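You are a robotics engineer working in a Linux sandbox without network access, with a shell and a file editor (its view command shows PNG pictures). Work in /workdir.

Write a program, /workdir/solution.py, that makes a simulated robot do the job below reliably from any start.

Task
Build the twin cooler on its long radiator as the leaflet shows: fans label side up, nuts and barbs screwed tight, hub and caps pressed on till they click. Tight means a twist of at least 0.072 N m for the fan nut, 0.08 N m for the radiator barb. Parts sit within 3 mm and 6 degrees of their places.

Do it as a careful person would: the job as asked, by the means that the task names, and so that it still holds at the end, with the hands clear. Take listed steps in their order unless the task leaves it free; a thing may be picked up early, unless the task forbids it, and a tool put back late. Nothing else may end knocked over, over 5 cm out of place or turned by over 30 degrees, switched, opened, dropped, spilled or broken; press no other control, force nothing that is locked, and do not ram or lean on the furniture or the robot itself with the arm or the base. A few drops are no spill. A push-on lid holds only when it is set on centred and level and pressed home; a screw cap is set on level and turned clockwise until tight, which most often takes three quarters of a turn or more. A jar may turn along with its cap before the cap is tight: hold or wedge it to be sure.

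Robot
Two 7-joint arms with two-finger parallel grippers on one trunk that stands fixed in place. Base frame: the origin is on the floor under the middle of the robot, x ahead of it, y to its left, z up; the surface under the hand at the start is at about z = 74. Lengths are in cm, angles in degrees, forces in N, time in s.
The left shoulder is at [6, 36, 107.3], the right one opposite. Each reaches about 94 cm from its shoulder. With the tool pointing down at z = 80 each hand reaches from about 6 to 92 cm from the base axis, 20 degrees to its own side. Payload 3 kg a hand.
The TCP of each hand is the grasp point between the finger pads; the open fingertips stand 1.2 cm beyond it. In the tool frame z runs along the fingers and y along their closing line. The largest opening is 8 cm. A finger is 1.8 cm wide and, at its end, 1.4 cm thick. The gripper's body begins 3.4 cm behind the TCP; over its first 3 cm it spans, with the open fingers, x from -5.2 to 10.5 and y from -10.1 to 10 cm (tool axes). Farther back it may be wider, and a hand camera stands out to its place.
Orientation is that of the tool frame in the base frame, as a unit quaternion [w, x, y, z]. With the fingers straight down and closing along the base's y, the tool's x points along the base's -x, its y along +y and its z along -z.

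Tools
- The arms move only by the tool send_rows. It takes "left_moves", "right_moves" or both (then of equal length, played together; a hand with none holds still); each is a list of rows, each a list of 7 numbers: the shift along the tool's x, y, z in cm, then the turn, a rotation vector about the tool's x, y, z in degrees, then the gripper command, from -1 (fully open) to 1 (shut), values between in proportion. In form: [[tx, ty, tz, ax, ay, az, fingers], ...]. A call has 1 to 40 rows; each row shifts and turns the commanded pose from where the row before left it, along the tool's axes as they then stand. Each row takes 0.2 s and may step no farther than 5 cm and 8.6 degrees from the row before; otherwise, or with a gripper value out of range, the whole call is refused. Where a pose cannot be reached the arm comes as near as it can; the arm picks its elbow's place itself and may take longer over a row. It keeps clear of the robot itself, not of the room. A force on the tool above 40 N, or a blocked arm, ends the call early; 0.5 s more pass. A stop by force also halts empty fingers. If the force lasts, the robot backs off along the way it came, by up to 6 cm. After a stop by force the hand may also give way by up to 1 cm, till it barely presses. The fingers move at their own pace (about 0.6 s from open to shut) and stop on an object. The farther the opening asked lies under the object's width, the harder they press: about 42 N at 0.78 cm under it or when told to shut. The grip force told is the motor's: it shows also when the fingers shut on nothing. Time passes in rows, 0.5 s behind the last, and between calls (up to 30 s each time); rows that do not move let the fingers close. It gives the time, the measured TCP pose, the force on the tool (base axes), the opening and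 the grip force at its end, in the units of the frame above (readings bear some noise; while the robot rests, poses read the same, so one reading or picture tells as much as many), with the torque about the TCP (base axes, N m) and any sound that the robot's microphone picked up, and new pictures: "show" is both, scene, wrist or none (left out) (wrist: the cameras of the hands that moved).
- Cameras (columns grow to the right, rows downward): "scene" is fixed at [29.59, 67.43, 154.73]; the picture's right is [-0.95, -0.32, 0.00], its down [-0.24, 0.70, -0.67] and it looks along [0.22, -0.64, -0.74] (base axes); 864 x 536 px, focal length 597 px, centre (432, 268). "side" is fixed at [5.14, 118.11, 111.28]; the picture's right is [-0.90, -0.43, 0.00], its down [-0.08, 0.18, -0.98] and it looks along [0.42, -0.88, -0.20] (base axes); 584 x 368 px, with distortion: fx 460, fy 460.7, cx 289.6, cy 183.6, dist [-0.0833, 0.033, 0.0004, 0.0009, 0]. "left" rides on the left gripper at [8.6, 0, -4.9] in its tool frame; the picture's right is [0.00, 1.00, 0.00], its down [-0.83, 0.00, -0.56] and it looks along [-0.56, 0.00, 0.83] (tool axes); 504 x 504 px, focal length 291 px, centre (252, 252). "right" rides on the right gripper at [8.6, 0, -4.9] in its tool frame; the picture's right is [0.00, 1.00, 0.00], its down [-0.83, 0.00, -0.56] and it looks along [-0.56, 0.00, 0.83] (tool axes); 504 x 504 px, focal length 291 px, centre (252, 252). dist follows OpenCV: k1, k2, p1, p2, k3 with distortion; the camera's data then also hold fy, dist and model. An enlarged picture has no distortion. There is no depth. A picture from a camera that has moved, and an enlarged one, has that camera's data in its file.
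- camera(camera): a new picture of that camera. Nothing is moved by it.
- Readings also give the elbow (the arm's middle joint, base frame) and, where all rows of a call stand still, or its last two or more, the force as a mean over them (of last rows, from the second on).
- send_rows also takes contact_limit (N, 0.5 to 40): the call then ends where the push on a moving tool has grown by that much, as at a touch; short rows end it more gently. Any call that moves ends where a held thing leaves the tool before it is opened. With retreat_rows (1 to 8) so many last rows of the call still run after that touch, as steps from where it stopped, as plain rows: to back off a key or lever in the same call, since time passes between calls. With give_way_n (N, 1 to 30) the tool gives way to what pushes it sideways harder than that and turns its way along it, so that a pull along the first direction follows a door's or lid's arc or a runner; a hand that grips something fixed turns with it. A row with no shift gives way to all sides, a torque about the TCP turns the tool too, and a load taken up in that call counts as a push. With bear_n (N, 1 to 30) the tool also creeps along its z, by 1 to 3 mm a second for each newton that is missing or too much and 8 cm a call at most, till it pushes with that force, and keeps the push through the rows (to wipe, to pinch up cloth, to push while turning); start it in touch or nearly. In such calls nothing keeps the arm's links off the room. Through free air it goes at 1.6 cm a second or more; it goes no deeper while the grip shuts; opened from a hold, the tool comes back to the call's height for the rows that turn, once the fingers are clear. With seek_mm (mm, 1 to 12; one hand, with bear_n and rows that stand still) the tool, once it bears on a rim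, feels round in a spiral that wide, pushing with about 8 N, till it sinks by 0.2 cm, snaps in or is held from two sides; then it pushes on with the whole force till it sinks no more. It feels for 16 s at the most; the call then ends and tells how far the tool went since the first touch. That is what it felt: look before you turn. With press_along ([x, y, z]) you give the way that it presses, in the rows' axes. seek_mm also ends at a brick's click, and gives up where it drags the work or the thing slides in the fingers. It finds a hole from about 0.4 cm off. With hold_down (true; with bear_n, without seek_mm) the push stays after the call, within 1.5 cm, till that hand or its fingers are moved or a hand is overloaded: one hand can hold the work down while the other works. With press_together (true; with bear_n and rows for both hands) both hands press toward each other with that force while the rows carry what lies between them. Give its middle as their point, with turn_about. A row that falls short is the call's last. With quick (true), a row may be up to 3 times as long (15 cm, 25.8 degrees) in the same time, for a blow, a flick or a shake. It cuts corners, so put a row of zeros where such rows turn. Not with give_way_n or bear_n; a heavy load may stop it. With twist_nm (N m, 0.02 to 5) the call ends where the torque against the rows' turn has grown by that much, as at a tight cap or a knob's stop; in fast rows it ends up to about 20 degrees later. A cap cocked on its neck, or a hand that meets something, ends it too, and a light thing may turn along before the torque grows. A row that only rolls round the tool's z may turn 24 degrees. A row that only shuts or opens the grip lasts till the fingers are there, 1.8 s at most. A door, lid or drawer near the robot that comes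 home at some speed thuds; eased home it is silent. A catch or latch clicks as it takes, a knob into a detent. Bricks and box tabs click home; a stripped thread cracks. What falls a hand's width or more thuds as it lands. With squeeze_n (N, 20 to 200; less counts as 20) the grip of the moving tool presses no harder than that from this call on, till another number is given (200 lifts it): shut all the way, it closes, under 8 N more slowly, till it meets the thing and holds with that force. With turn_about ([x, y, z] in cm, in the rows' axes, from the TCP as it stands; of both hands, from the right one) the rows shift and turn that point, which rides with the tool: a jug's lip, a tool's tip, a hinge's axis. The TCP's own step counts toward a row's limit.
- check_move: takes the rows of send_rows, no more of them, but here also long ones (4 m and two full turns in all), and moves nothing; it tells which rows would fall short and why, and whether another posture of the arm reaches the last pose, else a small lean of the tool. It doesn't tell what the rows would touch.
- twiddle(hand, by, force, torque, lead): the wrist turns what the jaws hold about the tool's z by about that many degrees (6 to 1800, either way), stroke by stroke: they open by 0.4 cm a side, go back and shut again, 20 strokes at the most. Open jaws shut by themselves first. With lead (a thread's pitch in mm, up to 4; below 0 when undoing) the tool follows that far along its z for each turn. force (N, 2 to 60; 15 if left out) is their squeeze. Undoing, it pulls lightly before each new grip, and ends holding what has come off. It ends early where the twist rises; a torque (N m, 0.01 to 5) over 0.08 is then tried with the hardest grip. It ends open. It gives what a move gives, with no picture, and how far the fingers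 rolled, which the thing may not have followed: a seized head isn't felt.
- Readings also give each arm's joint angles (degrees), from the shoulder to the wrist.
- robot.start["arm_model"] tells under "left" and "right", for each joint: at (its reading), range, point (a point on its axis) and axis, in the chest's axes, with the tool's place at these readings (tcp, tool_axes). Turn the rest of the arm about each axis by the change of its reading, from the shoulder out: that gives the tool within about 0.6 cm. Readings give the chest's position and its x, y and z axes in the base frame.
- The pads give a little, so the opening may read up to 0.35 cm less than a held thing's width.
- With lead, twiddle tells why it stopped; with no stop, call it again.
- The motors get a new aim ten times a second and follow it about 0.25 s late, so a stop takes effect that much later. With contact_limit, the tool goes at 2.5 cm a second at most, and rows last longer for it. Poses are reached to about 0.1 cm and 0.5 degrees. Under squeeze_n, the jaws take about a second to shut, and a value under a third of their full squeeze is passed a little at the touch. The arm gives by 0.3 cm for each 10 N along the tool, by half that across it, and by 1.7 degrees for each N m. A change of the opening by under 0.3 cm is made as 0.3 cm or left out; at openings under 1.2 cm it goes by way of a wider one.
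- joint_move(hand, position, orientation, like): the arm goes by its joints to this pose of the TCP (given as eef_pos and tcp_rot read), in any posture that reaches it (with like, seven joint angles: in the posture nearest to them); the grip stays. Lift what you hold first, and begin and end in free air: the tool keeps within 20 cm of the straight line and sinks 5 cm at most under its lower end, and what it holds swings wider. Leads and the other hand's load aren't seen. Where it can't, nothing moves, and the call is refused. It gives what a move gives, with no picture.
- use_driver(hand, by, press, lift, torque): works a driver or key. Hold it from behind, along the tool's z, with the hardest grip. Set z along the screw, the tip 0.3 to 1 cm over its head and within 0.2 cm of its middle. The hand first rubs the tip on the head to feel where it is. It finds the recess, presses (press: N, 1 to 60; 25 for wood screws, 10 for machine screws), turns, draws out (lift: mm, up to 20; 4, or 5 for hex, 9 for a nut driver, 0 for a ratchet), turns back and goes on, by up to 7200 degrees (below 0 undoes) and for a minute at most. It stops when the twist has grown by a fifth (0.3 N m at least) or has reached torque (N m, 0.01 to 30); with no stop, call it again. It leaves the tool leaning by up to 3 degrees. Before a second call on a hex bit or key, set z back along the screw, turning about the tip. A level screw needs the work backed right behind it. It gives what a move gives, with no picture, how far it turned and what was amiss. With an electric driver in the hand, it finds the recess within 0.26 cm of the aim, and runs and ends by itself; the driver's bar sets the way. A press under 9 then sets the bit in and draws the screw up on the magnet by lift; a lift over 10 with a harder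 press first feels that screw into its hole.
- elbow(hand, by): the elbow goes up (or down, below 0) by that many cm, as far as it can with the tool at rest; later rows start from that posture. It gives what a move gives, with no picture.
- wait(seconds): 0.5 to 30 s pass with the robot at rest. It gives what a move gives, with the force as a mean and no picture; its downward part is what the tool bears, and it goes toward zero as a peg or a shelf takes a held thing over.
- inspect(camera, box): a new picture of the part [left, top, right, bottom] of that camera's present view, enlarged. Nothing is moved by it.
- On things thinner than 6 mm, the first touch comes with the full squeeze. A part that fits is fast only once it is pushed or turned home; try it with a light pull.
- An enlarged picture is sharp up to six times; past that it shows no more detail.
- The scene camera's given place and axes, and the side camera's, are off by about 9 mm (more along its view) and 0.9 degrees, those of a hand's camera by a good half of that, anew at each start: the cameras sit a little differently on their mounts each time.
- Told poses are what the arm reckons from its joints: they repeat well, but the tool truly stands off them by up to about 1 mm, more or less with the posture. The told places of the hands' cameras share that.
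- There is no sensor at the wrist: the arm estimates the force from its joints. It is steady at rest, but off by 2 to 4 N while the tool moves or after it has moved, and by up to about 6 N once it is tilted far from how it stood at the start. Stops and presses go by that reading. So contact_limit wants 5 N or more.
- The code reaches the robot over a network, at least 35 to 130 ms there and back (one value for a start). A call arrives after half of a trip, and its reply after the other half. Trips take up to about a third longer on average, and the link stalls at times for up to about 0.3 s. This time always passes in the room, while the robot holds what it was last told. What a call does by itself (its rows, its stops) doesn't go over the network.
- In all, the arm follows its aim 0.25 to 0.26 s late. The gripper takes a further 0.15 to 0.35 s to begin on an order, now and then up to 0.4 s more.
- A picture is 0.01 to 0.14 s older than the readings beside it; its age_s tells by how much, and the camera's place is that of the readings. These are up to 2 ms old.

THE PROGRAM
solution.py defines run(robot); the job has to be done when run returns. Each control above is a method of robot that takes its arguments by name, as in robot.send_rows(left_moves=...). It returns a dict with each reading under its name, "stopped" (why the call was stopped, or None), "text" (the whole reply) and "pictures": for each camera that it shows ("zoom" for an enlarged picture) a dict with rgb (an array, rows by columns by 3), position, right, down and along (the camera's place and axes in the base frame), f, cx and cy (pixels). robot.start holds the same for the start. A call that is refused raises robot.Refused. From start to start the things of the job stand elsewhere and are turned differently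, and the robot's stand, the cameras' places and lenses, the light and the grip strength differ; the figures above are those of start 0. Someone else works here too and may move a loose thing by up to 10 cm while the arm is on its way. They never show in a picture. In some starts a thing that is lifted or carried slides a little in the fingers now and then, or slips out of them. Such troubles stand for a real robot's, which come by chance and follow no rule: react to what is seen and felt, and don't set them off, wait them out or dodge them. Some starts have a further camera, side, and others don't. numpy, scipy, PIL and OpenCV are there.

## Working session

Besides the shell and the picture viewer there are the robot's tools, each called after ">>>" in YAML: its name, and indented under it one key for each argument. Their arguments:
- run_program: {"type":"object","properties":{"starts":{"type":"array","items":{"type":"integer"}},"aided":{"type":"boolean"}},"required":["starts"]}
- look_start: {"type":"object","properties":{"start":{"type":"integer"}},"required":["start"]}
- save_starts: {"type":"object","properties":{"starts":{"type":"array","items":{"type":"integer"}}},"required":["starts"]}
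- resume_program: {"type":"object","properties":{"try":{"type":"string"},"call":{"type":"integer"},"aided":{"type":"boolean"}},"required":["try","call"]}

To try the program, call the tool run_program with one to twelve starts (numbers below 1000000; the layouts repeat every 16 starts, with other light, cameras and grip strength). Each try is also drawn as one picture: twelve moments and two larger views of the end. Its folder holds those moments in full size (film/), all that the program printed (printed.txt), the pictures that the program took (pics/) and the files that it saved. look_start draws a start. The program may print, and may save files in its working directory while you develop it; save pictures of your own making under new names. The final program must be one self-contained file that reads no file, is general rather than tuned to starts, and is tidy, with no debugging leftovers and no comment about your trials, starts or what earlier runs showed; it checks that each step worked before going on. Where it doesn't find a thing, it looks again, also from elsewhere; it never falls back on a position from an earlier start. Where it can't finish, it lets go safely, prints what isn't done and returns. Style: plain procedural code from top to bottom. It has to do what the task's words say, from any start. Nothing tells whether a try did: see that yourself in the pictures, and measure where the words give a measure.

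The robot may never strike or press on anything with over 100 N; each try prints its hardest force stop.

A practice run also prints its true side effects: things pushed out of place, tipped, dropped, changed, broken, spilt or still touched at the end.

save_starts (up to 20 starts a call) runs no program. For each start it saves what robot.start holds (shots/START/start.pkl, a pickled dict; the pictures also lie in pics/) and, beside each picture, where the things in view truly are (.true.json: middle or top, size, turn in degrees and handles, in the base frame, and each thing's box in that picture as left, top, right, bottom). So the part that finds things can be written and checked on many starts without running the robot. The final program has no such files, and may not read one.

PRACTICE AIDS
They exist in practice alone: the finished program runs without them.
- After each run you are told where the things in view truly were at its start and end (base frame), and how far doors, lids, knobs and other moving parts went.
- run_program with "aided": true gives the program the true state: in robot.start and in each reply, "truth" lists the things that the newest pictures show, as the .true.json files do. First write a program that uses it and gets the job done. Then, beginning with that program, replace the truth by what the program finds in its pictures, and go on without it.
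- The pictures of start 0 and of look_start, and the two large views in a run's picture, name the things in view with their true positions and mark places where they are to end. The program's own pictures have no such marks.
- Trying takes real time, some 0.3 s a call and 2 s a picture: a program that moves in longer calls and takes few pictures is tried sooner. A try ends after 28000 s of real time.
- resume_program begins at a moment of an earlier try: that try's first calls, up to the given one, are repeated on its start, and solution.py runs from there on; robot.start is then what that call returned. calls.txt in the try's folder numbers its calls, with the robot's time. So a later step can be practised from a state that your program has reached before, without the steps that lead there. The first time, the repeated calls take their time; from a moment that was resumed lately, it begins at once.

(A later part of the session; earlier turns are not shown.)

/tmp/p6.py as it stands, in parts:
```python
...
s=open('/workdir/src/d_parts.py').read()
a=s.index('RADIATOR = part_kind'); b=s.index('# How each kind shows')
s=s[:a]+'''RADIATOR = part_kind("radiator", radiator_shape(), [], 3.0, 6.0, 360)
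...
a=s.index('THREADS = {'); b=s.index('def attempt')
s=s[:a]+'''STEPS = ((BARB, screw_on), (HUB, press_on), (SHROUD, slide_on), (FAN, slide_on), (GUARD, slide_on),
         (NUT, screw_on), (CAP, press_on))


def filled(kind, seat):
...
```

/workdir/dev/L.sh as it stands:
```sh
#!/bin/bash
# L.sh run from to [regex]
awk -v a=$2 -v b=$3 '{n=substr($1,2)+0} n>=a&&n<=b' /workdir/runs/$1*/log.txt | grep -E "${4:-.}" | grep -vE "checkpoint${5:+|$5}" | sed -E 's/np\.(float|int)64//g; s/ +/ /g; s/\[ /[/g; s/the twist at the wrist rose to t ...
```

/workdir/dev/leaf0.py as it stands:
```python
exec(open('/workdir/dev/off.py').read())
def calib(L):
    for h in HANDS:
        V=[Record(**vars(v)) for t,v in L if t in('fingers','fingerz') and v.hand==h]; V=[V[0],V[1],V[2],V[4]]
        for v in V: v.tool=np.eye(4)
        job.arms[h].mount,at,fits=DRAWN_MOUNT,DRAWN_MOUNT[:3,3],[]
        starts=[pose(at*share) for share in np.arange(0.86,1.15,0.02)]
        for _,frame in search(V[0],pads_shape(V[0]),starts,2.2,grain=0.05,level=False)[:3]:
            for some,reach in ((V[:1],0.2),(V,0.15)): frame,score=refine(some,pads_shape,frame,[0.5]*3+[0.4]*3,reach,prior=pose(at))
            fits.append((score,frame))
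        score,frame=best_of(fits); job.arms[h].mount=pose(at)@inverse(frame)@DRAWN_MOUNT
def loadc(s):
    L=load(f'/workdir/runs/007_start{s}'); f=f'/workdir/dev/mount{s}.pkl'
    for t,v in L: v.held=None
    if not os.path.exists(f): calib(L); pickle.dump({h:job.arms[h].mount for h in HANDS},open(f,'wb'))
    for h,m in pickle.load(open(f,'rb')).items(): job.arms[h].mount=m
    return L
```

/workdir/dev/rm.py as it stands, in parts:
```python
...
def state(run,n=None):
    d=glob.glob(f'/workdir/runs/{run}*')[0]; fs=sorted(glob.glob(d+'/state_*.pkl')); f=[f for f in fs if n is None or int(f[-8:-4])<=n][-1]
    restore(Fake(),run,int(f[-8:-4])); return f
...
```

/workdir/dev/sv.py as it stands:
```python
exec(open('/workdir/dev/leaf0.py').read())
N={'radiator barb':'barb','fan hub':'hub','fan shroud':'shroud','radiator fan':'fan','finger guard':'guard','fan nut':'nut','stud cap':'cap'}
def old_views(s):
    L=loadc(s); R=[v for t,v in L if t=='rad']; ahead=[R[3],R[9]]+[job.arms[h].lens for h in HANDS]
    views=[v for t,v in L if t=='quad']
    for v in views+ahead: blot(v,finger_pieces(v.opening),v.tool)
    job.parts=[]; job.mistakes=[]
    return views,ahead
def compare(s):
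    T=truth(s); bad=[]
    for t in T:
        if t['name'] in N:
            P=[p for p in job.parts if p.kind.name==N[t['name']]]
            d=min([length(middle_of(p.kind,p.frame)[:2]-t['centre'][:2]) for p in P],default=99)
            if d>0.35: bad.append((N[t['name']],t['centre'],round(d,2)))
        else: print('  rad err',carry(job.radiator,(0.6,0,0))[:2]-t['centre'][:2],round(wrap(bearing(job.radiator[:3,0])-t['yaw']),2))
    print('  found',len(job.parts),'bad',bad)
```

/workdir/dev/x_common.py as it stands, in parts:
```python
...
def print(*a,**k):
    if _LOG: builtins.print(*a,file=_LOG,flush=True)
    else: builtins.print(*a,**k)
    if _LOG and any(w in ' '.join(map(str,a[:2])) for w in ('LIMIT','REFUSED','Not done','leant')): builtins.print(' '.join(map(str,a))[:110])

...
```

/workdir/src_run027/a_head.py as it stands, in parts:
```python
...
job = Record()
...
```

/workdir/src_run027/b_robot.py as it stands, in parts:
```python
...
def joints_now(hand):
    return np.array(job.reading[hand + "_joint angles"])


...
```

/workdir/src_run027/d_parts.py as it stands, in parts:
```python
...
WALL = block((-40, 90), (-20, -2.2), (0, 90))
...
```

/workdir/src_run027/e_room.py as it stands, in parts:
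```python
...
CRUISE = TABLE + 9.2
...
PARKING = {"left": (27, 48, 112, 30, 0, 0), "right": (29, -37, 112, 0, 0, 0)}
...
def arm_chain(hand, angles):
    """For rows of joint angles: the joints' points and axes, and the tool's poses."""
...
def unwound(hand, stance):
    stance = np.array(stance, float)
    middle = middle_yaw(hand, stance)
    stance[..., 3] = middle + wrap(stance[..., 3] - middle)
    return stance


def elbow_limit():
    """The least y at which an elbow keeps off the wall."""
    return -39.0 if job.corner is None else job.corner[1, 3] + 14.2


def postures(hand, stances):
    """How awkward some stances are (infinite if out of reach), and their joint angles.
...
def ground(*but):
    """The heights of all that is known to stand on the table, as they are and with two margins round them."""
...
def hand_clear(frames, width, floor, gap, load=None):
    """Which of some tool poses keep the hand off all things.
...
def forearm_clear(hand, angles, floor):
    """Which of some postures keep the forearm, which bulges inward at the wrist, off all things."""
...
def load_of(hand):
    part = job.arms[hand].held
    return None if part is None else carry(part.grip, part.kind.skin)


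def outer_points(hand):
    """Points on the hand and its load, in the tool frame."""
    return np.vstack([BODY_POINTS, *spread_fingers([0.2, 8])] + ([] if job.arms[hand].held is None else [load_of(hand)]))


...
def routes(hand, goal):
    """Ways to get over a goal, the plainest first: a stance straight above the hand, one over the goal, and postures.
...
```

```bash
cd /workdir && cut -c1-330 runs/027_start152/log.txt | tail -50
```

```text
[54]   cand hub [64.  23.4] 0.667 0.343 90.021
[54]   cand hub [63.8 19.8] 0.606 0.356 90.018
[54]   cand hub [ 39.2 -54.2] 0.23 0.291 90.002
[54]   cand cap [ 44.2 -54.6] 1.0 0.819 90.001
[54]   cand cap [ 43.2 -62.8] 0.996 0.745 89.999
[54]   cand cap [ 70.4 -54.6] 0.989 0.73 89.995
[54]   cand cap [ 52.2 -51.8] 0.983 0.806 90.0
[54]   cand nut [71.  13.8] 0.978 0.437 0.007
[54]   cand nut [55.6 24. ] 0.976 0.484 179.985
[54]   cand nut [34.  15.8] 0.97 0.557 89.997
[54]   cand nut [53.  16.8] 0.915 0.488 0.003
[54]   cand nut [58.4 -1.6] 0.418 0.348 90.003
[54]   cand nut [55.8 -1.4] 0.408 0.314 90.007
[54]   cand nut [ 56.6 -35. ] 0.373 0.186 90.002
[54]   cand barb [ 32.  -58.6] 1.101 0.614 90.003
[54]   cand barb [ 53. -61.] 0.954 0.554 90.002
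[54]   cand barb [ 58.  -52.8] 0.494 0.232 179.988
[54]   cand barb [ 53.8 -52.6] 0.421 0.182 90.001
[54]   cand barb [ 63.4 -52.8] 0.415 0.232 90.005
[61] ends 0.589 0.314
[61] study barb 0.589 0.186 [ 54.249 -62.035  75.   ] 89.961
[61] study barb 0.589 0.186 [ 54.249 -62.035  75.   ] 89.961
[61] plan barb [('right', 0)] right ('right', 'shift', np.int64(2), np.float64(8.77))
[65] hover shift [  52.971  -61.406   75.32  -116.206    0.       0.   ] 0.627 [ 0.068  0.016  0.001  0.021  0.038 -6.435]
[68] shut 2.8 2.85 [0.034 0.013 0.014]
[70] grip barb 0.801 [ 0.102 -0.027 -0.056 -1.537  0.764 -0.591] 91.541
[77] grip barb 0.504 [-0.056  0.016  0.157  0.426  1.442 -0.494] 89.513
[78] set [ 67.96  -57.913  75.402 100.      0.34   -1.254] False [0.6, 0.0, 0.5] 89.604
[89] ends 0.564 0.337
[89] study barb 0.564 0.203 [ 66.635 -57.751  74.959] 90.032
[89] study barb 0.564 0.203 [ 66.635 -57.751  74.959] 90.032
[89] plan barb [('right', 0)] right ('right', 'turn', np.int64(1), np.float64(5.1))
[93] hover turn [ 68.198 -57.467  75.512 190.269 -25.      0.   ] 0.492 [ 0.006  0.011 -0.02   0.157 -0.065  0.16 ]
[96] shut 1.87 2.0 [ 0.033 -0.016 -0.019]
[98] grip barb 0.541 [ 0.085  0.014 -0.043 -0.444 -0.598 -1.347] 90.58
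[101] HARD joint_move stopped (right hand): the force on the tool passed its limit at 40 N (the readings are from after the stop); the command L [-28.9 -61.2  -0.6 159.   -0.5  82.3   0.8] R [ -21.8   40.6    3.    87.1   -4.7   65.6 -185.9]
[101] posture off [ -1.462  15.772   3.    -28.922   6.729  35.392 -49.918] [ -20.338   24.828   -0.     116.022  -11.429   30.208 -135.982]
[101] NOT ARRIVED right [  1.205  -2.372   2.397  -1.704 -23.281 -44.332] [-1.2, 1.3, -0.7] ['time: 145.1', 'stops so far: 1, the hardest at 40 N', 'stopped (right hand): the force on the tool passed its limit at 40 N (the readings are from after the stop); the commanded pose is now the measured one']
[101] SETBACK the right hand was stopped on its way
[102] SETBACK there is no free way for the right hand
[103] SETBACK there is no free way for the right hand
[104] SETBACK there is no free way for the right hand
[107] SETBACK there is no free way for the right hand
Not done: 2 of 2 of the barbs not fitted.
Not done: 1 of 1 of the hubs not fitted.
Not done: 2 of 2 of the shrouds not fitted.
Not done: 2 of 2 of the fans not fitted.
Not done: 2 of 2 of the guards not fitted.
Not done: 4 of 4 of the nuts not fitted.
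Not done: 4 of 4 of the caps not fitted.
```

```bash
cd /workdir && for s in 144 146 147 148 149 151 154 155 158 159; do echo "== $s"; W=260 dev/L.sh 027_start$s 0 9999 "SETBACK|HARD|NOT ARR|posture off|REFUSED|ELBOW|sought|near "; done; echo == 150;  W=260 dev/L.sh 027_start150 0 227 "SETBACK|HARD|NOT ARR|posture off|REFUSED|ELBOW|sought|near "
```

```text
== 144
[160] SETBACK the barb is not where it was
[168] near barb [40.37 -49.36 74. ] [((0.59), [45.5, -56.0, 75.0], 90), ((0.48), [45.5, -56.0, 75.0], 90), ((0.23), [43.6, -35.7, 75.5], 90)]
[351] sought 0.09 [-0.10 0.32 0.09 0.45 0.15 0.01] ['the right tool went since the first touch: [-0.11, 0.28, -0.5]']
== 146
[736] SETBACK the nut is not fast in its place
[1161] SETBACK the cap is not where it was
[1169] near cap [59.94 -29.46 74. ] [((0.76), [67.0, -28.8, 74.6], 90)]
== 147
[66] SETBACK the barb is not where it was
[74] near barb [68.29 -43.34 74. ] [((0.32), [67.2, -48.5, 75.0], 90), ((0.28), [58.7, -31.8, 74.9], 89), ((0.2), [55.0, -53.4, 75.0], 90)]
[1327] NOT ARRIVED right [0.10 0.08 0.49 0. -0. -0. ] [0.7, -1.6, 3.1] ['time: 2577.2', "right joints allow a turn about the tool's z of: [210.0, -180.0]", 'the right tool went since the first touch: [-0.08, -0.11, -0.42]', 'heard: snap', 'stopped in row 1 (ri
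[1327] sought 0.01 [-0.02 -0.08 0.01 -0.00 0.26 0.06] ['the right tool went since the first touch: [-0.08, -0.11, -0.42]', 'heard: snap', 'stopped in row 1 (right hand): it sank and bears again, or is held from two sides; the commanded pose is now the measured
== 148
[326] sought 0.16 [0.22 -0.21 0.16 -0.47 0.55 -0.19] ['the left tool went since the first touch: [0.13, -0.2, -0.01]']
[1289] NOT ARRIVED right [-0.25 0.14 0.78 0.07 -0.09 -0.16] [-0.2, -1.3, 0.6] ['time: 2464.4', "right joints allow a turn about the tool's z of: [200.0, -180.0]", 'the right tool went since the first touch: [-0.15, 0.32, -0.1]', 'heard: snap', 'stopped in row 
[1289] sought 0.00 [-0.16 0.27 0.00 0.19 0.06 -0.25] ['the right tool went since the first touch: [-0.15, 0.32, -0.1]', 'heard: snap', 'stopped in row 1 (right hand): it sank and bears again, or is held from two sides; the commanded pose is now the measured on
== 149
[345] sought 0.11 [-0.08 -0.40 0.11 -0.07 0.48 0.11] ['the left tool went since the first touch: [-0.11, -0.39, 0.0]']
[749] SETBACK the nut is not where it was
[759] near nut [30.75 -6.92 74. ] [((0.82), [38.5, -7.4, 74.8], 0)]
== 151
[376] NOT ARRIVED left [0.04 0.04 0.49 -0.45 0.34 -0.11] [0.1, 0.1, 2.7] ['time: 739.5', "left joints allow a turn about the tool's z of: [270.0, -100.0]", 'the left tool went since the first touch: [-0.04, 0.07, -0.51]', 'stopped in row 1 (left hand): it sank
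[376] sought 0.17 [0.00 0.05 0.17 0.01 0.27 0.26 ] ['the left tool went since the first touch: [-0.04, 0.07, -0.51]', 'stopped in row 1 (left hand): it sank and bears again, or is held from two sides; the commanded pose is now the measured one']
[648] SETBACK the guard is not where it was
[655] near guard [50.53 -45.04 74. ] [((0.61), [46.3, -40.2, 74.8], 0), ((0.09), [62.9, -38.5, 78.4], 50), ((0.04), [62.1, -33.2, 77.3], 17)]
[1379] NOT ARRIVED right [-0.39 0.02 0.80 -0.16 -0.01 0.00] [1.5, 0.2, 0.1] ['time: 2670.4', "right joints allow a turn about the tool's z of: [240.0, -160.0]", 'the right tool went since the first touch: [-0.06, 0.43, -0.1]', 'heard: snap', 'stopped in row 1 
[1379] sought 0.04 [-0.02 0.38 0.04 0.12 -0.11 -0.09] ['the right tool went since the first touch: [-0.06, 0.43, -0.1]', 'heard: snap', 'stopped in row 1 (right hand): it sank and bears again, or is held from two sides; the commanded pose is now the measured o
== 154
[197] posture off [-13.12 10.17 0.3 -16.71 0.76 6.47 110.81] [19.62 20.62 0. 125.51 -1.16 33.92 -83.71]
[197] NOT ARRIVED right [13.41 -6.99 0.51 -0.51 -0.33 124.46] [-1.4, -1.0, -1.3] ['time: 364.9', 'heard: thud', 'stopped (right hand): the held thing left the tool; the commanded pose is now the measured one']
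[197] SETBACK the barb slipped out
[205] near barb [68.80 -28.59 74. ] [((0.38), [69.1, -29.0, 75.4], 0), ((0.15), [62.6, -39.6, 75.6], 169), ((0.1), [62.8, -40.6, 75.4], 90)]
[329] sought 0.15 [0.32 0.28 0.15 -0.41 -0.36 0.04 ] ['the left tool went since the first touch: [0.3, 0.27, -0.47]']
[639] NOT ARRIVED left [-0.03 -0.00 0.00 -0.07 0.14 0.25] [-0.7, -0.9, -1.2] ['time: 971.2', "left joints allow a turn about the tool's z of: [80.0, -320.0]", 'stopped in row 2 (left hand): the held thing left the tool; the commanded pose is now the measured o
[639] SETBACK the guard slipped out
[647] near guard [39.95 -7.95 74. ] [((0.41), [39.6, -8.2, 74.8], 0), ((0.06), [31.1, -5.3, 78.2], 47), ((0.06), [30.8, -9.2, 77.8], 47)]
[666] posture off [0.94 -2.90 1.1 4.97 -0.71 -1.89 -27.55] [40.95 36.90 -0. 97.12 0.31 46.19 -9.74]
[666] NOT ARRIVED left [1.50 -2.50 0.01 0.21 0.16 29.84] [3.0, -1.6, -0.3] ['time: 1027.3', 'stopped (left hand): the held thing left the tool; the commanded pose is now the measured one']
[666] SETBACK the guard slipped out
[674] near guard [54.16 -8.80 80.42] [((0.41), [54.1, -8.9, 81.5], 6), ((0.19), [70.0, -11.4, 77.3], 50), ((0.19), [70.2, -5.2, 78.5], 50)]
[1044] SETBACK the nut is not fast in its place
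[1230] NOT ARRIVED right [0.09 0.03 0.44 0.29 0.17 -0.00] [-1.9, 0.0, -0.9] ['time: 2462.4', "right joints allow a turn about the tool's z of: [180.0, -210.0]", 'the right tool went since the first touch: [-0.08, -0.05, -0.38]', 'heard: snap', 'stopped in row 
[1230] sought 0.11 [-0.08 -0.08 0.11 0.10 0.12 -0.30] ['the right tool went since the first touch: [-0.08, -0.05, -0.38]', 'heard: snap', 'stopped in row 1 (right hand): it sank and bears again, or is held from two sides; the commanded pose is now the measured
[1368] SETBACK the cap was not gripped
[1388] SETBACK the cap was not gripped
== 155
[529] SETBACK the guard is not where it was
[539] near guard [48.28 21.49 74. ] [((0.55), [51.0, 13.4, 74.8], 0), ((0.08), [52.0, 28.8, 78.0], 52), ((0.07), [57.4, 28.8, 78.0], 52)]
[888] SETBACK the nut is not fast in its place
== 158
[188] HARD send_rows stopped in row 1 (right hand): the force on the tool passed its limit at 40 N (the readings are from after the stop); th L [-28.9 -61.6 -0.6 159.2 -0.4 82.1 1. ] R [-20.7 19.8 3.3 149.9 121.6 23.6 -164.1]
[188] NOT ARRIVED right [0.00 -0.02 -0.01 0.13 0.04 -0.03] [-1.4, -1.8, -0.5] ['time: 354.1', "right joints allow a turn about the tool's z of: [350.0, -50.0]", 'stops so far: 1, the hardest at 40 N', 'stopped in row 1 (right hand): the force on the tool passe
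== 159
[137] ELBOW send_rows 12.81 [-23.5 31.8 38.9 133.4 -44.6 28.1 -147.2] [52.69 -18.37 78.95]
[294] NOT ARRIVED left [-0.04 0.03 0.53 -0.12 0.33 -0.00] [0.3, -1.9, 3.9] ['time: 580.4', "left joints allow a turn about the tool's z of: [100.0, -310.0]", 'the left tool went since the first touch: [-0.05, 0.02, -0.52]', 'stopped in row 1 (left hand): it sa
[294] sought 0.13 [-0.02 0.00 0.13 -0.04 0.34 -0.18] ['the left tool went since the first touch: [-0.05, 0.02, -0.52]', 'stopped in row 1 (left hand): it sank and bears again, or is held from two sides; the commanded pose is now the measured one']
[913] SETBACK the nut is not where it was
[921] near nut [28.47 36.69 74. ] [((0.78), [26.6, 41.8, 74.7], 0), ((0.14), [22.9, 47.4, 74.9], 90), ((0.12), [22.5, 33.5, 74.9], 99)]
[1189] HARD send_rows stopped in row 1 (right hand): the force on the tool passed its limit at 40 N (the readings are from after the stop); th L [-28.8 -61.3 -0.6 159.1 -0.6 82.3 0.8] R [14.1 24.7 0.8 141. 112.8 21.4 -153.1]
[1189] NOT ARRIVED right [0.01 -0.04 -0.03 0.00 -0.08 0.26] [-0.9, 0.8, -0.2] ['time: 2395.9', "right joints allow a turn about the tool's z of: [340.0, -60.0]", 'stops so far: 1, the hardest at 40 N', 'stopped in row 1 (right hand): the force on the tool pass
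[1335] NOT ARRIVED right [0.16 0.19 0.86 0.06 0.09 -0.00] [0.4, 1.0, -0.5] ['time: 2602.2', "right joints allow a turn about the tool's z of: [230.0, -160.0]", 'the right tool went since the first touch: [-0.18, -0.13, -0.31]', 'heard: snap', 'stops so far: 1,
[1335] sought 0.05 [-0.11 -0.19 0.05 -0.19 0.04 -0.20] ['the right tool went since the first touch: [-0.18, -0.13, -0.31]', 'heard: snap', 'stops so far: 1, the hardest at 40 N', 'stopped in row 1 (right hand): it sank and bears again, or is held from two side
== 150
```

```bash
cd /workdir && sed -n 222,241p runs/027_start150/calls.txt | cut -c1-330; echo; sed -n 96,109p runs/027_start152/calls.txt | cut -c1-400; cat dev/rm.py
```

```text
222 420.0 s joint_move
223 422.1 s joint_move
224 426.5 s send_rows
225 426.6 s inspect
226 428.6 s send_rows
227 429.8 s send_rows
228 430.8 s send_rows
229 434.6 s send_rows
230 437.8 s send_rows
231 439.8 s send_rows
232 442.2 s send_rows
233 445.3 s send_rows
234 447.7 s send_rows
235 450.9 s send_rows
236 453.1 s send_rows
237 455.2 s send_rows
238 457.5 s send_rows
239 460.0 s send_rows
240 462.4 s send_rows
241 464.6 s joint_move

96 140.8 s send_rows
97 140.9 s camera
98 141.0 s inspect
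99 142.1 s send_rows
100 143.7 s send_rows
101 145.1 s joint_move
102 145.8 s send_rows
103 155.6 s send_rows
104 166.7 s send_rows
105 181.9 s send_rows
106 183.1 s send_rows
107 184.0 s send_rows
108 187.6 s joint_move
exec(open('/workdir/dev/sv.py').read())
def room(s):
    r=Fake(); r.start=pickle.load(open(f'/workdir/shots/{s%16}/start.pkl','rb')); wake(r)
    job.radiator,job.corner,F,P=pickle.load(open(f'/workdir/dev/room{s}.pkl','rb'))
    if s in (11,13) and not os.path.exists(f'/workdir/dev/room{s}.new'): job.radiator=job.radiator@flat(1.2,0,0,180)
    job.fixtures=[([WALL],F[0]),(LEAFLET.solids,F[1])]+[(STRIPS[int(f[1,3]<job.radiator[1,3])].solids,f) for f in F[2:]]
    job.parts=[new_part(KINDS_[n],f) for n,f in P]
def why(hand,st,width,floor):
    fr=tool_pose(st[None]); aw,_=postures(hand,st[None])
    return 'B%.1f F%.2f A%.1f'%(headroom(floor.wide,fr,BODY_POINTS)[0],headroom(floor.near,fr,spread_fingers(width))[0],aw[0])
def planmap(floor,marks=(),box=(25,100,-70,55),k=1):
    i0,j0=cells(np.array([box[0],box[2]],float)); i1,j1=cells(np.array([box[1],box[3]],float))
    h=floor.bare[i0:i1,j0:j1]-TABLE; im=np.dstack([255-np.clip(70*np.sqrt(h)+40*(h>0.01),0,255)]*3).astype(np.uint8)
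    im=cv2.resize(im,None,fx=k,fy=k,interpolation=cv2.INTER_NEAREST)
    for p in marks: cv2.circle(im,(int((p[1]-box[2])/CELL*k),int((p[0]-box[0])/CELL*k)),12,(255,0,0),1)
    return im[::-1,::-1].copy()
def state(run,n=None):
    d=glob.glob(f'/workdir/runs/{run}*')[0]; fs=sorted(glob.glob(d+'/state_*.pkl')); f=[f for f in fs if n is None or int(f[-8:-4])<=n][-1]
    restore(Fake(),run,int(f[-8:-4])); return f
def survey_of(f):
    s=int(f.split('start')[-1].split('/')[0]); r=Fake(); r.start=pickle.load(open(f'/workdir/shots/{s%16}/start.pkl','rb')); wake(r)
    V,A,M=pickle.load(open(f,'rb')); un=lambda V:[Record(**{**v,'rgb':cv2.imdecode(v['rgb'],1),'held':None}) for v in V]; V,A=un(V),un(A)
    for h in M: job.arms[h].mount=M[h]
    for v in V+A: blot(v,finger_pieces(v.opening),v.tool)
    return V,A
def save_room(s): pickle.dump((job.radiator,job.corner,[f for _,f in job.fixtures],[(p.kind.name,p.frame) for p in job.parts]),open(f'/workdir/dev/room{s}.pkl','wb')); open(f'/workdir/dev/room{s}.new','w')
def near_of(f):
    part,point,V,J=_U(open(f,'rb')).load(); vars(job).update(J)
    V=[Record(**{**v,'rgb':cv2.imdecode(v['rgb'],1),'held':None}) for v in V]
    for v in V: blot(v,finger_pieces(v.opening),v.tool)
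    T=[np.array(t[0]) for t in getattr(job,'truth',[])]
    known=[middle_of(p.kind,place_of(p)) for p in job.parts if p is not part and place_of(p) is not None]
    T=[t for t in T if all(length(t-k)>1 for k in known)]
    return part,point,V,(min(T,key=lambda t:length(t-point)) if T else None)
import re
def studies(run,name):
    """yields (n, views, logged frame origin, lean) of the studies of a kind"""
    d=glob.glob(f'/workdir/runs/{run}*')[0]; L=open(d+'/log.txt').read().split('\n'); seen=set()
    zp=sorted(int(os.path.basename(f).split('_')[0]) for f in glob.glob(d+'/pics/*_zoom.json'))
    zs=[int(l.split()[0]) for l in open(d+'/calls.txt') if 'inspect' in l]; zp=dict(zip(zs,zp))
    for i,l in enumerate(L):
        m=re.match(r'\[(\d+)\] study '+name+r' (\S+) (?:[\d.]+ )?\[(.*)\] (\S+)',l)
        if not m or m[1] in seen: continue
        seen.add(m[1]); n=int(m[1]); pl=[x for x in L[i:i+4] if ' plan ' in x]
        if not pl: continue
        hand=pl[0].split('] ')[2].split()[0]
        later=sorted(int(f[-8:-4]) for f in glob.glob(d+'/state_*.pkl')); c=[k for k in later if 0<k<=n] or later[1:2]
        if not c: continue
        state(run,c[-1]); job.reading={h+'_width':8 for h in HANDS}; job.parts=[]
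        for a in job.arms.values(): a.held=None
        yield n,[view_from(hand,pic(run,zp[z])) for z in [z for z in zs if z<=n][-2:]],np.array(m[3].split(),float),float(m[4])
```

View /workdir/runs/027_start152/film.png

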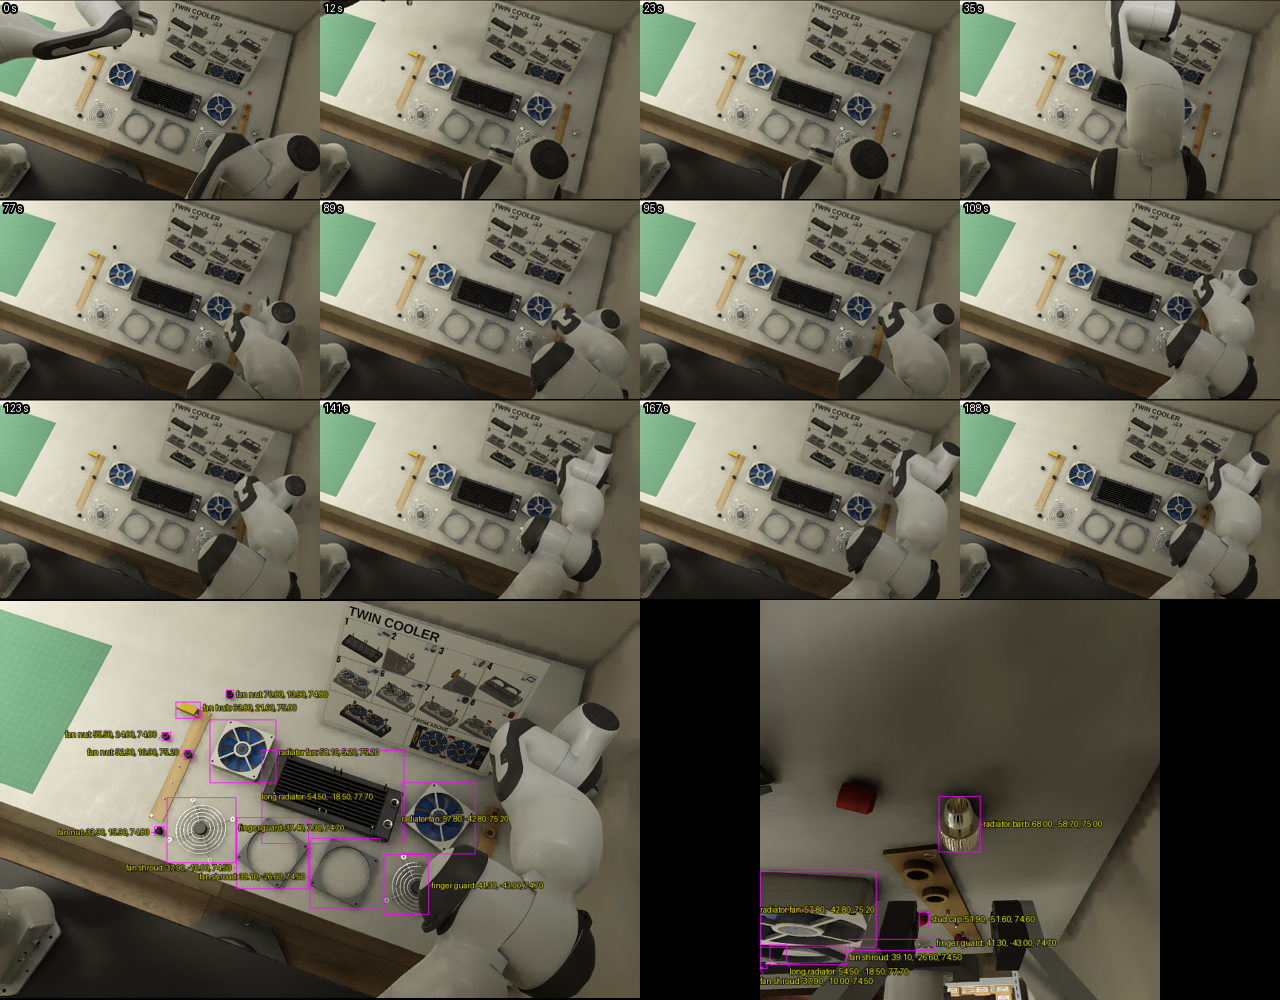

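```bash
cd /workdir && cat dev/sv.py | head -30; cat > dev/t150.py <<'EOF'
exec(open('/workdir/dev/rm.py').read())
import glob
for n in (229,230,231,235,239):
    print(state('027_start150',n))
    h='right'; a=job.arms[h]
    print(a.stance, joints_now(h), job.reading['right_elbow'], elbow_limit(), job.corner[:3,3])
    print(postures(h,a.stance[None]))
state('027_start150',229)
print([ (s.hand,s.stance,s.size) for s in job.snags])
EOF
python3 dev/t150.py; ls runs/027_start152/*.pkl
```

```text
exec(open('/workdir/dev/leaf0.py').read())
N={'radiator barb':'barb','fan hub':'hub','fan shroud':'shroud','radiator fan':'fan','finger guard':'guard','fan nut':'nut','stud cap':'cap'}
def old_views(s):
    L=loadc(s); R=[v for t,v in L if t=='rad']; ahead=[R[3],R[9]]+[job.arms[h].lens for h in HANDS]
    views=[v for t,v in L if t=='quad']
    for v in views+ahead: blot(v,finger_pieces(v.opening),v.tool)
    job.parts=[]; job.mistakes=[]
    return views,ahead
def compare(s):
    T=truth(s); bad=[]
    for t in T:
        if t['name'] in N:
            P=[p for p in job.parts if p.kind.name==N[t['name']]]
            d=min([length(middle_of(p.kind,p.frame)[:2]-t['centre'][:2]) for p in P],default=99)
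            if d>0.35: bad.append((N[t['name']],t['centre'],round(d,2)))
        else: print('  rad err',carry(job.radiator,(0.6,0,0))[:2]-t['centre'][:2],round(wrap(bearing(job.radiator[:3,0])-t['yaw']),2))
    print('  found',len(job.parts),'bad',bad)
/workdir/runs/027_start150/state_0229.pkl
[ 67.92  -36.48   84.633  79.643 -30.974   0.006] [  -8.5   31.4    2.5  110.9   44.4   44.8 -120.3] [29.29, -39.11, 130.0] -38.80435441871907 [ 23.06  -53.004  74.   ]
(array([0.383]), array([[  -6.193,   31.439,   -0.   ,  110.66 ,   45.909,   45.613, -120.972]]))
/workdir/runs/027_start150/state_0230.pkl
[ 67.92  -36.48   84.633  79.643 -30.974   0.006] [  -8.5   31.4    2.6  110.9   44.4   44.8 -120.3] [29.29, -39.11, 130.0] -38.80435441871907 [ 23.06  -53.004  74.   ]
(array([0.383]), array([[  -6.193,   31.439,   -0.   ,  110.66 ,   45.909,   45.613, -120.972]]))
/workdir/runs/027_start150/state_0231.pkl
[ 67.92  -36.48   84.633  79.643 -30.974   0.006] [  -8.5   31.4    2.6  110.9   44.4   44.8 -120.3] [29.29, -39.11, 130.0] -38.80435441871907 [ 23.06  -53.004  74.   ]
(array([0.383]), array([[  -6.193,   31.439,   -0.   ,  110.66 ,   45.909,   45.613, -120.972]]))
/workdir/runs/027_start150/state_0235.pkl
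[ 67.92  -36.48   84.633  79.643 -30.974   0.006] [  -8.5   31.4    2.6  110.9   44.4   44.8 -120.3] [29.29, -39.11, 130.0] -38.80435441871907 [ 23.06  -53.004  74.   ]
(array([0.383]), array([[  -6.193,   31.439,   -0.   ,  110.66 ,   45.909,   45.613, -120.972]]))
/workdir/runs/027_start150/state_0239.pkl
[ 67.92  -36.48   84.633  79.643 -30.974   0.006] [  -8.5   31.4    2.6  110.9   44.4   44.8 -120.3] [29.29, -39.11, 130.0] -38.80435441871907 [ 23.06  -53.004  74.   ]
(array([0.383]), array([[  -6.193,   31.439,   -0.   ,  110.66 ,   45.909,   45.613, -120.972]]))
[('right', array([ 68.898, -33.606,  83.306,  75.02 ,  20.   ,   0.   ]), 6)]
runs/027_start152/state_0000.pkl
runs/027_start152/survey_0054.pkl
```

```bash
cd /workdir && cat > dev/t150.py <<'EOF'
exec(open('/workdir/dev/rm.py').read())
def diag(hand,angles,width,floor):
    way = np.vstack([np.linspace(first, last, int(np.abs(last - first).max() / 2) + 2) for first, last in zip(angles, angles[1:])])
    points, _, tools = arm_chain(hand, way)
    lowest = (tools[:, 2, :3] @ outer_points(hand).T).min(1) + tools[:, 2, 3]
    hc=hand_clear(tools, width, floor, 0.6, load_of(hand)); fc=forearm_clear(hand, way, floor)
    return 'low %.2f elb %.2f/%.2f hand %s fore %s n=%d'%(lowest.min()-CRUISE, points[:,3,1].min(), min(elbow_limit() - 1, points[0, 3, 1] - 0.2), np.flatnonzero(~hc)[[0,-1]] if (~hc).any() else 'ok', np.flatnonzero(~fc)[[0,-1]] if (~fc).any() else 'ok',len(way))
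state('027_start150',229); h='right'; floor=ground()
for goal in (job.snags[0].stance, np.array(PARKING[h],float)):
    print('goal',goal)
    for i,(up,over,ang) in enumerate(routes(h,unwound(h,goal))):
        if i<14: print(up[2].round(1),over[2].round(1),len(ang),diag(h,ang,8,floor))
print(WALL.points, job.fixtures[0][1])
EOF
python3 dev/t150.py; grep -n "WALL\|UNSEEN" src/*.py
```

```text
goal [ 68.898 -33.606  83.306  75.02   20.      0.   ]
84.9 84.9 2 low -1.50 elb -38.54/-39.80 hand [0 0] fore ok n=36
84.9 84.9 3 low 0.28 elb -38.54/-39.80 hand [0 0] fore ok n=37
86.6 86.6 2 low 0.18 elb -38.51/-39.80 hand [0 0] fore ok n=35
86.6 86.6 3 low 1.98 elb -38.51/-39.80 hand [0 0] fore ok n=37
88.6 88.6 2 low 2.17 elb -38.49/-39.80 hand [0 0] fore ok n=34
88.6 88.6 3 low 3.98 elb -38.49/-39.80 hand [0 0] fore ok n=36
91.6 91.6 2 low 5.14 elb -38.44/-39.80 hand [0 0] fore ok n=33
91.6 91.6 3 low 6.99 elb -38.44/-39.80 hand [0 0] fore ok n=35
84.9 84.9 2 low -1.50 elb -38.54/-39.80 hand [0 0] fore ok n=36
86.6 86.6 2 low 0.18 elb -38.51/-39.80 hand [0 0] fore ok n=35
88.6 88.6 2 low 2.17 elb -38.49/-39.80 hand [0 0] fore ok n=34
91.6 91.6 2 low 5.14 elb -38.44/-39.80 hand [0 0] fore ok n=33
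95.6 95.6 2 low 9.10 elb -38.36/-39.80 hand [0 0] fore ok n=32
101.6 101.6 2 low 15.04 elb -38.24/-39.80 hand [0 0] fore ok n=30
goal [ 29. -37. 112.   0.   0.   0.]
84.9 112.0 2 low 0.30 elb -38.54/-39.80 hand [0 0] fore ok n=61
84.9 112.0 3 low 0.30 elb -38.54/-39.80 hand [0 0] fore ok n=63
86.6 112.0 2 low 2.00 elb -38.51/-39.80 hand [0 0] fore ok n=60
86.6 112.0 3 low 2.00 elb -38.51/-39.80 hand [0 0] fore ok n=61
88.6 112.0 2 low 4.00 elb -38.49/-39.80 hand [0 0] fore ok n=59
88.6 112.0 3 low 4.00 elb -38.49/-39.80 hand [0 0] fore ok n=61
91.6 112.0 2 low 7.00 elb -38.44/-39.80 hand [0 0] fore ok n=58
91.6 112.0 3 low 7.00 elb -38.44/-39.80 hand [0 0] fore ok n=60
84.9 112.0 2 low 0.30 elb -38.54/-39.80 hand [0 0] fore ok n=61
86.6 112.0 2 low 2.00 elb -38.51/-39.80 hand [0 0] fore ok n=60
88.6 112.0 2 low 4.00 elb -38.49/-39.80 hand [0 0] fore ok n=59
91.6 112.0 2 low 7.00 elb -38.44/-39.80 hand [0 0] fore ok n=58
95.6 112.0 2 low 11.00 elb -38.36/-39.80 hand [0 0] fore ok n=56
101.6 112.0 2 low 17.00 elb -38.24/-39.80 hand [0 0] fore ok n=54
[[-40.  -20.    0. ]
 [-40.  -20.   90. ]
 [-40.   -2.2   0. ]
 [-40.   -2.2  90. ]
 [ 90.  -20.    0. ]
 [ 90.  -20.   90. ]
 [ 90.   -2.2   0. ]
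 [ 90.   -2.2  90. ]] [[  1.      0.      0.     23.06 ]
 [  0.      1.      0.    -53.004]
 [  0.      0.      1.     74.   ]
 [  0.      0.      0.      1.   ]]
src/b_robot.py:147:    job.fixtures = [([UNSEEN], np.eye(4))]
src/d_parts.py:142:WALL = block((-40, 90), (-20, -2.2), (0, 90))
src/d_parts.py:143:UNSEEN = block((50, 120), (-90, 80), (TABLE, TABLE + 28))
src/f_survey.py:231:    job.fixtures = [([WALL], job.corner), (LEAFLET.solids, leaflet)] + [(form.solids, frame) for form, frame in find_strips(views)]
```

```bash
cd /workdir && cat src/f_survey.py | sed -n 1,263p
```

```text
# ---------------------------------------------------------------- the survey from high up

PLAN, PLAN_SIZE = flat(15, -85, TABLE), (450, 750)
STATIONS = {"left": ((46, 24, 34), (76, 24, 18), (58, -2, 28)), "right": ((44, -40, 34), (76, -40, 18), (58, -20, 28))}
QUARTERS = ([0, 0, 270, 270], [234, 0, 504, 270], [0, 170, 270, 440], [234, 170, 504, 440])


def onto(view, image, frame, size, cell=CELL):
    """An image of a view as it lies on the x-y plane of a frame; rows run along y and columns along x."""
    lens = np.array([[view.f, 0, view.centre[0]], [0, view.f, view.centre[1]], [0, 0, 1]])
    mapping = lens @ (inverse(camera_of(view)) @ frame)[:3, [0, 1, 3]] * [cell, cell, 1]
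    return cv2.warpPerspective(image, mapping, size, flags=cv2.INTER_LINEAR | cv2.WARP_INVERSE_MAP)


def blot(view, pieces, frame):
    """Marks where some pieces hide the table in a view."""
    free = vars(view).setdefault("free", np.ones(view.rgb.shape[:2], np.float32))
    for piece in pieces:
        pixels, depths = project(view, carry(frame, piece.points))
        if (depths > 1).sum() > 3:
            rim = cv2.convexHull(np.clip(pixels[depths > 1], -20000, 20000).astype(np.int32))
            cv2.fillConvexPoly(free, rim, 0)
            cv2.polylines(free, [rim], True, 0, 5)


def cue(view, name):
    """How much each pixel of a survey picture has of some look, from 0 to 1."""
    colour = cv2.GaussianBlur(view.rgb.astype(np.float32), (0, 0), 1.0) + 4
    span = int(view.f / 42 * (16 if name in ("black", "blue") else 4.5))
    paper = cv2.blur(cv2.morphologyEx(colour, cv2.MORPH_CLOSE, np.ones((span, span))), (span // 2, span // 2))
    red, green, blue = cv2.split(colour / np.maximum(paper, 0.6 * np.percentile(colour[::4, ::4], 80, axis=(0, 1))).astype(np.float32))
    light, dark = (red + green + blue) / 3, 1 - np.maximum(red, blue)
    value = {"black": 5 * (dark - 0.45), "dark": 3 * (dark - 0.3), "grey": 4 * (0.92 - light),
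             "red": 3 * (1 - 1.6 * green / red), "blue": 4 * (1 - 1.4 * red / blue),
             "yellow": 7 * (green - blue - 0.24), "wood": 8 * (red - blue - 0.12),
             "glitter": 12 * np.abs(light - cv2.GaussianBlur(light, (0, 0), 3)) - 0.2}
    return np.clip(value[name], 0, 1)


def mosaic(views, name, points):
    """How much of some look the views show, on average, at a grid of points."""
    total, weight = 0, 1e-3
    for view in views:
        pixels = project(view, points)[0] + 1
        total += sample(np.pad(cue(view, name) * view.free, 1), pixels)
        weight += sample(np.pad(view.free, 1), pixels)
    return total / weight


def plan_points():
    columns, rows = np.meshgrid(*map(np.arange, PLAN_SIZE))
    return carry(PLAN, np.dstack([columns, rows, 0 * rows]) * CELL)


def on_table(points, margin):
    return (carry(inverse(job.corner), points)[..., :2] > margin).all(-1)


def peaks(response, points, apart, count, least):
    """The highest spots of a map over a grid of points, as (value, point) pairs."""
    found = []
    response = response * on_table(points, 0.3)
    while len(found) < count and response.max() > least:
        found.append((float(response.max()), points[np.unravel_index(response.argmax(), response.shape)]))
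        response[length((points - found[-1][1])[..., :2]) < apart] = 0
    return found


def ring_filter(image, bands):
    """The weighted sum of an image's means over some rings (inner radius, outer radius, weight) round each cell."""
    half = int(bands[-1][1] / CELL) + 1
    radii = np.hypot(*np.mgrid[-half:half + 1, -half:half + 1]) * CELL
    rings = [(radii >= inner) & (radii <= outer) for inner, outer, _ in bands]
    return cv2.filter2D(image, -1, sum(ring * band[2] / ring.sum() for ring, band in zip(rings, bands)))


def best_views(views, points, count=3):
    """The views that show most of some points, the steepest first."""
    def merit(view):
        seen = sample(np.pad(view.free, 1), project(view, points)[0][None] + 1).mean()
        return seen + 0.3 * unit(camera_of(view)[:3, 3] - points.mean(0))[2] if seen > 0.15 else 0
    return [view for view in sorted(views, key=merit, reverse=True)[:count] if merit(view)]


def fit_from_afar(views, form, guesses, reach, tries=3, count=3):
    """The score and pose of a shape that lies near one of some level poses."""
    views = best_views(views, carry(guesses[0], form.points[::max(1, len(form.points) // 200)]), count)
    if not views:
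        return 0.0, guesses[0]
    found = search(views[0], form, guesses, reach, fingers_in(views[0]), 0.08 + length(np.ptp(form.points, axis=0)) / 200)
    return best_of(refine(views, form, frame, [0.5, 0.5, 0.03, 0.05, 0.05, 3], 0.4, fingers_in)[::-1] for _, frame in found[:tries])


def find_corner(views):
    """The pose of the table's front right corner."""
    slopes = []
    for view in views:
        plan, free = (onto(view, image, PLAN, PLAN_SIZE) for image in (toned(view, "light")[0], view.free))
        inside = cv2.erode(free, np.ones((7, 7))) > 0.99
        slopes.append([firmness(step) * inside for step in np.gradient(np.log(cv2.GaussianBlur(plan, (0, 0), 1) + 10))] + [inside])
    sideways, ahead, seen = np.sum(slopes, 0, dtype=np.float32)
    x, y = job.radiator[:2, 3]
    fits = []
    for yaw in np.arange(-6, 6.1, 0.5):
        turn = flat(x, y, TABLE, yaw)

        def along(slope, points):
            return sample(slope / (seen + 1e-3), carry(inverse(PLAN) @ turn, points)[..., :2] / CELL).mean(1)
        fronts, rights = np.arange(-48, -12, 0.1), np.arange(-70, -32, 0.1)
        front = along(ahead, corners(fronts, range(-35, 45), (0,)).reshape(len(fronts), -1, 3))
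        right = along(sideways, corners(range(-20, 30), rights, (0,)).reshape(-1, len(rights), 3).swapaxes(0, 1))
        fits.append((front.max() + 0.5 * right.max(), turn @ flat(fronts[front.argmax()], rights[right.argmax()], 0)))
    trace("corner", best_of(fits)[0], six(best_of(fits)[1]))
    return best_of(fits)[1]


def first_sight_of_radiator(views):
    """The score and pose of the bare radiator, the largest black thing on the table."""
    black = (mosaic(views, "black", plan_points() + 2.2 * UP) > 0.5).astype(np.uint8)
    black = cv2.morphologyEx(cv2.morphologyEx(black, cv2.MORPH_CLOSE, np.ones((7, 7))), cv2.MORPH_OPEN, np.ones((15, 15)))
    fits = []
    for contour in cv2.findContours(black, cv2.RETR_EXTERNAL, cv2.CHAIN_APPROX_SIMPLE)[0]:
        middle, sides, angle = cv2.minAreaRect(contour)
        if 8 < min(sides) * CELL < 18 and 22 < max(sides) * CELL < 40:
            rough = flat(*carry(PLAN, np.array([*middle, 0]) * CELL), angle + 90 * (sides[0] < sides[1]))
            near = best_views(views, carry(rough, RADIATOR.form.points), 8)
            for view, flip in product(near[:6], (0, 180)):
                turned = [rough @ flat(0, 0, 0, flip + turn) for turn in range(-7, 8)]
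                for _, guess in search(view, RADIATOR.form, turned, 3.5, fingers_in(view), 0.15)[:1]:
                    frame, score = refine(near, RADIATOR.form, guess, [1, 1, 0.03, 0.05, 0.05, 3], 0.5, fingers_in)
                    fits.append((score + agreement(near, FITTINGS, frame, fingers_in), frame))
    trace("radiator fits", np.array([fit[0] for fit in fits]))
    return best_of(fits)


def find_leaflet(views):
    """The pose of the leaflet: the leaning plane behind the radiator on which the views' print agrees."""
    prints = []
    for view in views:
        light = np.log(cv2.GaussianBlur(toned(view, "light")[0], (0, 0), 1.2) + 10)
        prints.append(np.tanh(25 * np.gradient(light, axis=1)) * cv2.erode(view.free, np.ones((11, 11))))
    fits = []
    for yaw in range(-27, 28, 3):
        for back in np.arange(4, 34, 0.6):
            foot = flat(*job.radiator[:3, 3], yaw) @ flat(back, 0, 0)
            layers = np.array([onto(view, image, foot @ SLOPE @ pose((3, -45, 0)), (50, 180), 0.5)
                               for view, image in zip(views, prints)])
            match = np.convolve((layers.sum(0) ** 2 - (layers ** 2).sum(0)).sum(1), np.ones(79), "same")
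            fits.append((match.max(), foot @ flat(0, match.argmax() * 0.5 - 45, 0)))
    foot = best_of(fits)[1]
    fits = [refine(views, LEAFLET, foot @ flat(0, aside, 0), [0.5, 0.5, 0.05, 0.1, 0.1, 1.5], 0.8, fingers_in)[::-1]
            for aside in np.arange(-6, 6.1, 1.0)]
    trace("leaflet", best_of(fits)[0], six(foot), six(best_of(fits)[1]))
    return best_of(fits)[1]


def find_strips(views):
    """The wooden strips, as (shape, pose) pairs."""
    wood = mosaic(views, "wood", plan_points() + 0.4 * UP) * on_table(plan_points(), 0.5).astype(np.float32)
    response = cv2.blur(wood, (135, 15)) - 0.8 * cv2.blur(wood, (135, 45))
    strips = []
    for _, point in peaks(response, plan_points(), 30, 2, 0.1):
        guesses = [flat(*point, bearing(job.corner[:3, 0]) + yaw) for yaw in range(-4, 5)]
        form = STRIPS[int(point[1] < job.radiator[1, 3])]
        score, frame = fit_from_afar(views, form, guesses, 3, 2, 6)
        trace("strip", score, six(frame))
        strips.append((form, levelled(frame)))
    return strips


def likely_spots(views, kind, points, vacant, count):
    """Where on a grid of points the views have the look of a kind of part, as (strength, point) pairs."""
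    name, height, bands = SIGNS[kind.name]
    response = ring_filter(mosaic(views, name, points + height * UP) * vacant, bands)
    return peaks(response, points, 1.6 * kind.radius + 0.4, count, 0.12)


def doubt(kind, point):
    """Less than one where a part of a kind was looked for in vain."""
    return 0.5 ** sum(other is kind and length((point - spot)[:2]) < 1.0 for other, spot in job.misses)


def new_part(kind, frame=None):
    """frame: its pose while it is loose and its place known. seat: its pose on the radiator. grip: in the tool frame.

    fast: whether it is fixed on its seat. sure: whether it was measured from near by. astray: whether it may lie on top of something.
    last_seen: where it went missing, and searches: how often it was looked for there.
    rests: the stances from which it was set down."""
    return Record(kind=kind, frame=frame, seat=None, grip=None, fast=False, sure=False, astray=False, last_seen=None,
                  searches=0, rests=[])


def find_parts(views, kind, count):
    """Up to count loose parts of a kind that lie on the table or on a strip."""
    points, found = plan_points(), []
    vacant = on_table(points, 0.6) & (ground().bare[cells(points)] < TABLE + 0.5)
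    for strength, point in likely_spots(views, kind, points, vacant, count + 3):
        score, frame = fit_from_afar(views, kind.form, resting(kind, point), 0.6 + kind.radius / 5)
        trace("  cand", kind.name, point[:2], strength, score, lean(frame))
        if score > 0.6 * kind.least and score * strength > 0.25 * kind.least:
            found.append((score * strength * doubt(kind, point), frame))
    found.sort(key=lambda fit: -fit[0])
    return [new_part(kind, set_level(kind, frame)[0]) for _, frame in found[:count]]


def take_stock(views):
    """Replaces the parts that lie on the table by those that the views show."""
    job.parts = [part for part in job.parts if part.seat is not None or (part.astray and part.frame is not None)]
    known = [(RADIATOR.bulk, job.radiator)] + [(part.kind.bulk, place_of(part)) for part in job.parts]
    known += [([piece for piece in pieces if piece.sign is None], frame) for pieces, frame in job.fixtures]
    for kind in (FAN, SHROUD, GUARD, HUB, CAP, NUT, BARB):
        for view in views:
            for pieces, frame in known:
                blot(view, pieces, frame)
        missing = kind.count - sum(part.kind is kind for part in job.parts)
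        found = find_parts(views, kind, missing) if missing else []
        job.parts += found
        known = [(kind.bulk, part.frame) for part in found]


def size_up_room(views, ahead):
    """Finds the radiator and all that is fixed: the table's corner, the wall beside it, the leaflet and the strips."""
    score, frame = first_sight_of_radiator(views)
    if score < 0.45:
        raise Setback("the radiator was not found")
    job.radiator = frame
    leaflet = find_leaflet(ahead)
    for view in views:
        blot(view, LEAFLET.solids, leaflet)
    job.corner = find_corner(views)
    job.fixtures = [([WALL], job.corner), (LEAFLET.solids, leaflet)] + [(form.solids, frame) for form, frame in find_strips(views)]


def sweep(first=False):
    """Pictures of the whole table from high up, and the first time some that look ahead."""
    views, ahead = [], []
    for hand in sorted(HANDS, key=lambda hand: job.arms[hand].parked):
        arm = job.arms[hand]
        for x, y, tilt in STATIONS[hand]:
            travel(hand, aimed(hand, np.array([x, y, TABLE]), 42, 0, tilt), 8)
            views += [view_from(hand, call("inspect", camera=hand, box=box)["pictures"]["zoom"]) for box in QUARTERS]
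            arm.calibrated = arm.calibrated or calibrate(hand)
        for y in (y + 10, y - 8) if first else ():
            travel(hand, np.array([40, y, 113, 0, -6, 0.0]), 8)
            ahead.append(look(hand))
    for view in views + ahead:
        blot(view, finger_pieces(view.opening), view.tool)
    keep_log(views, ahead)
    return views, ahead


def survey():
    """Looks over the whole table and notes where everything is."""
    first = job.radiator is None
    views, ahead = sweep(first)
    if first:
        size_up_room(views, ahead)
    else:
        find_radiator()
    take_stock(views)
    job.stale = False
```

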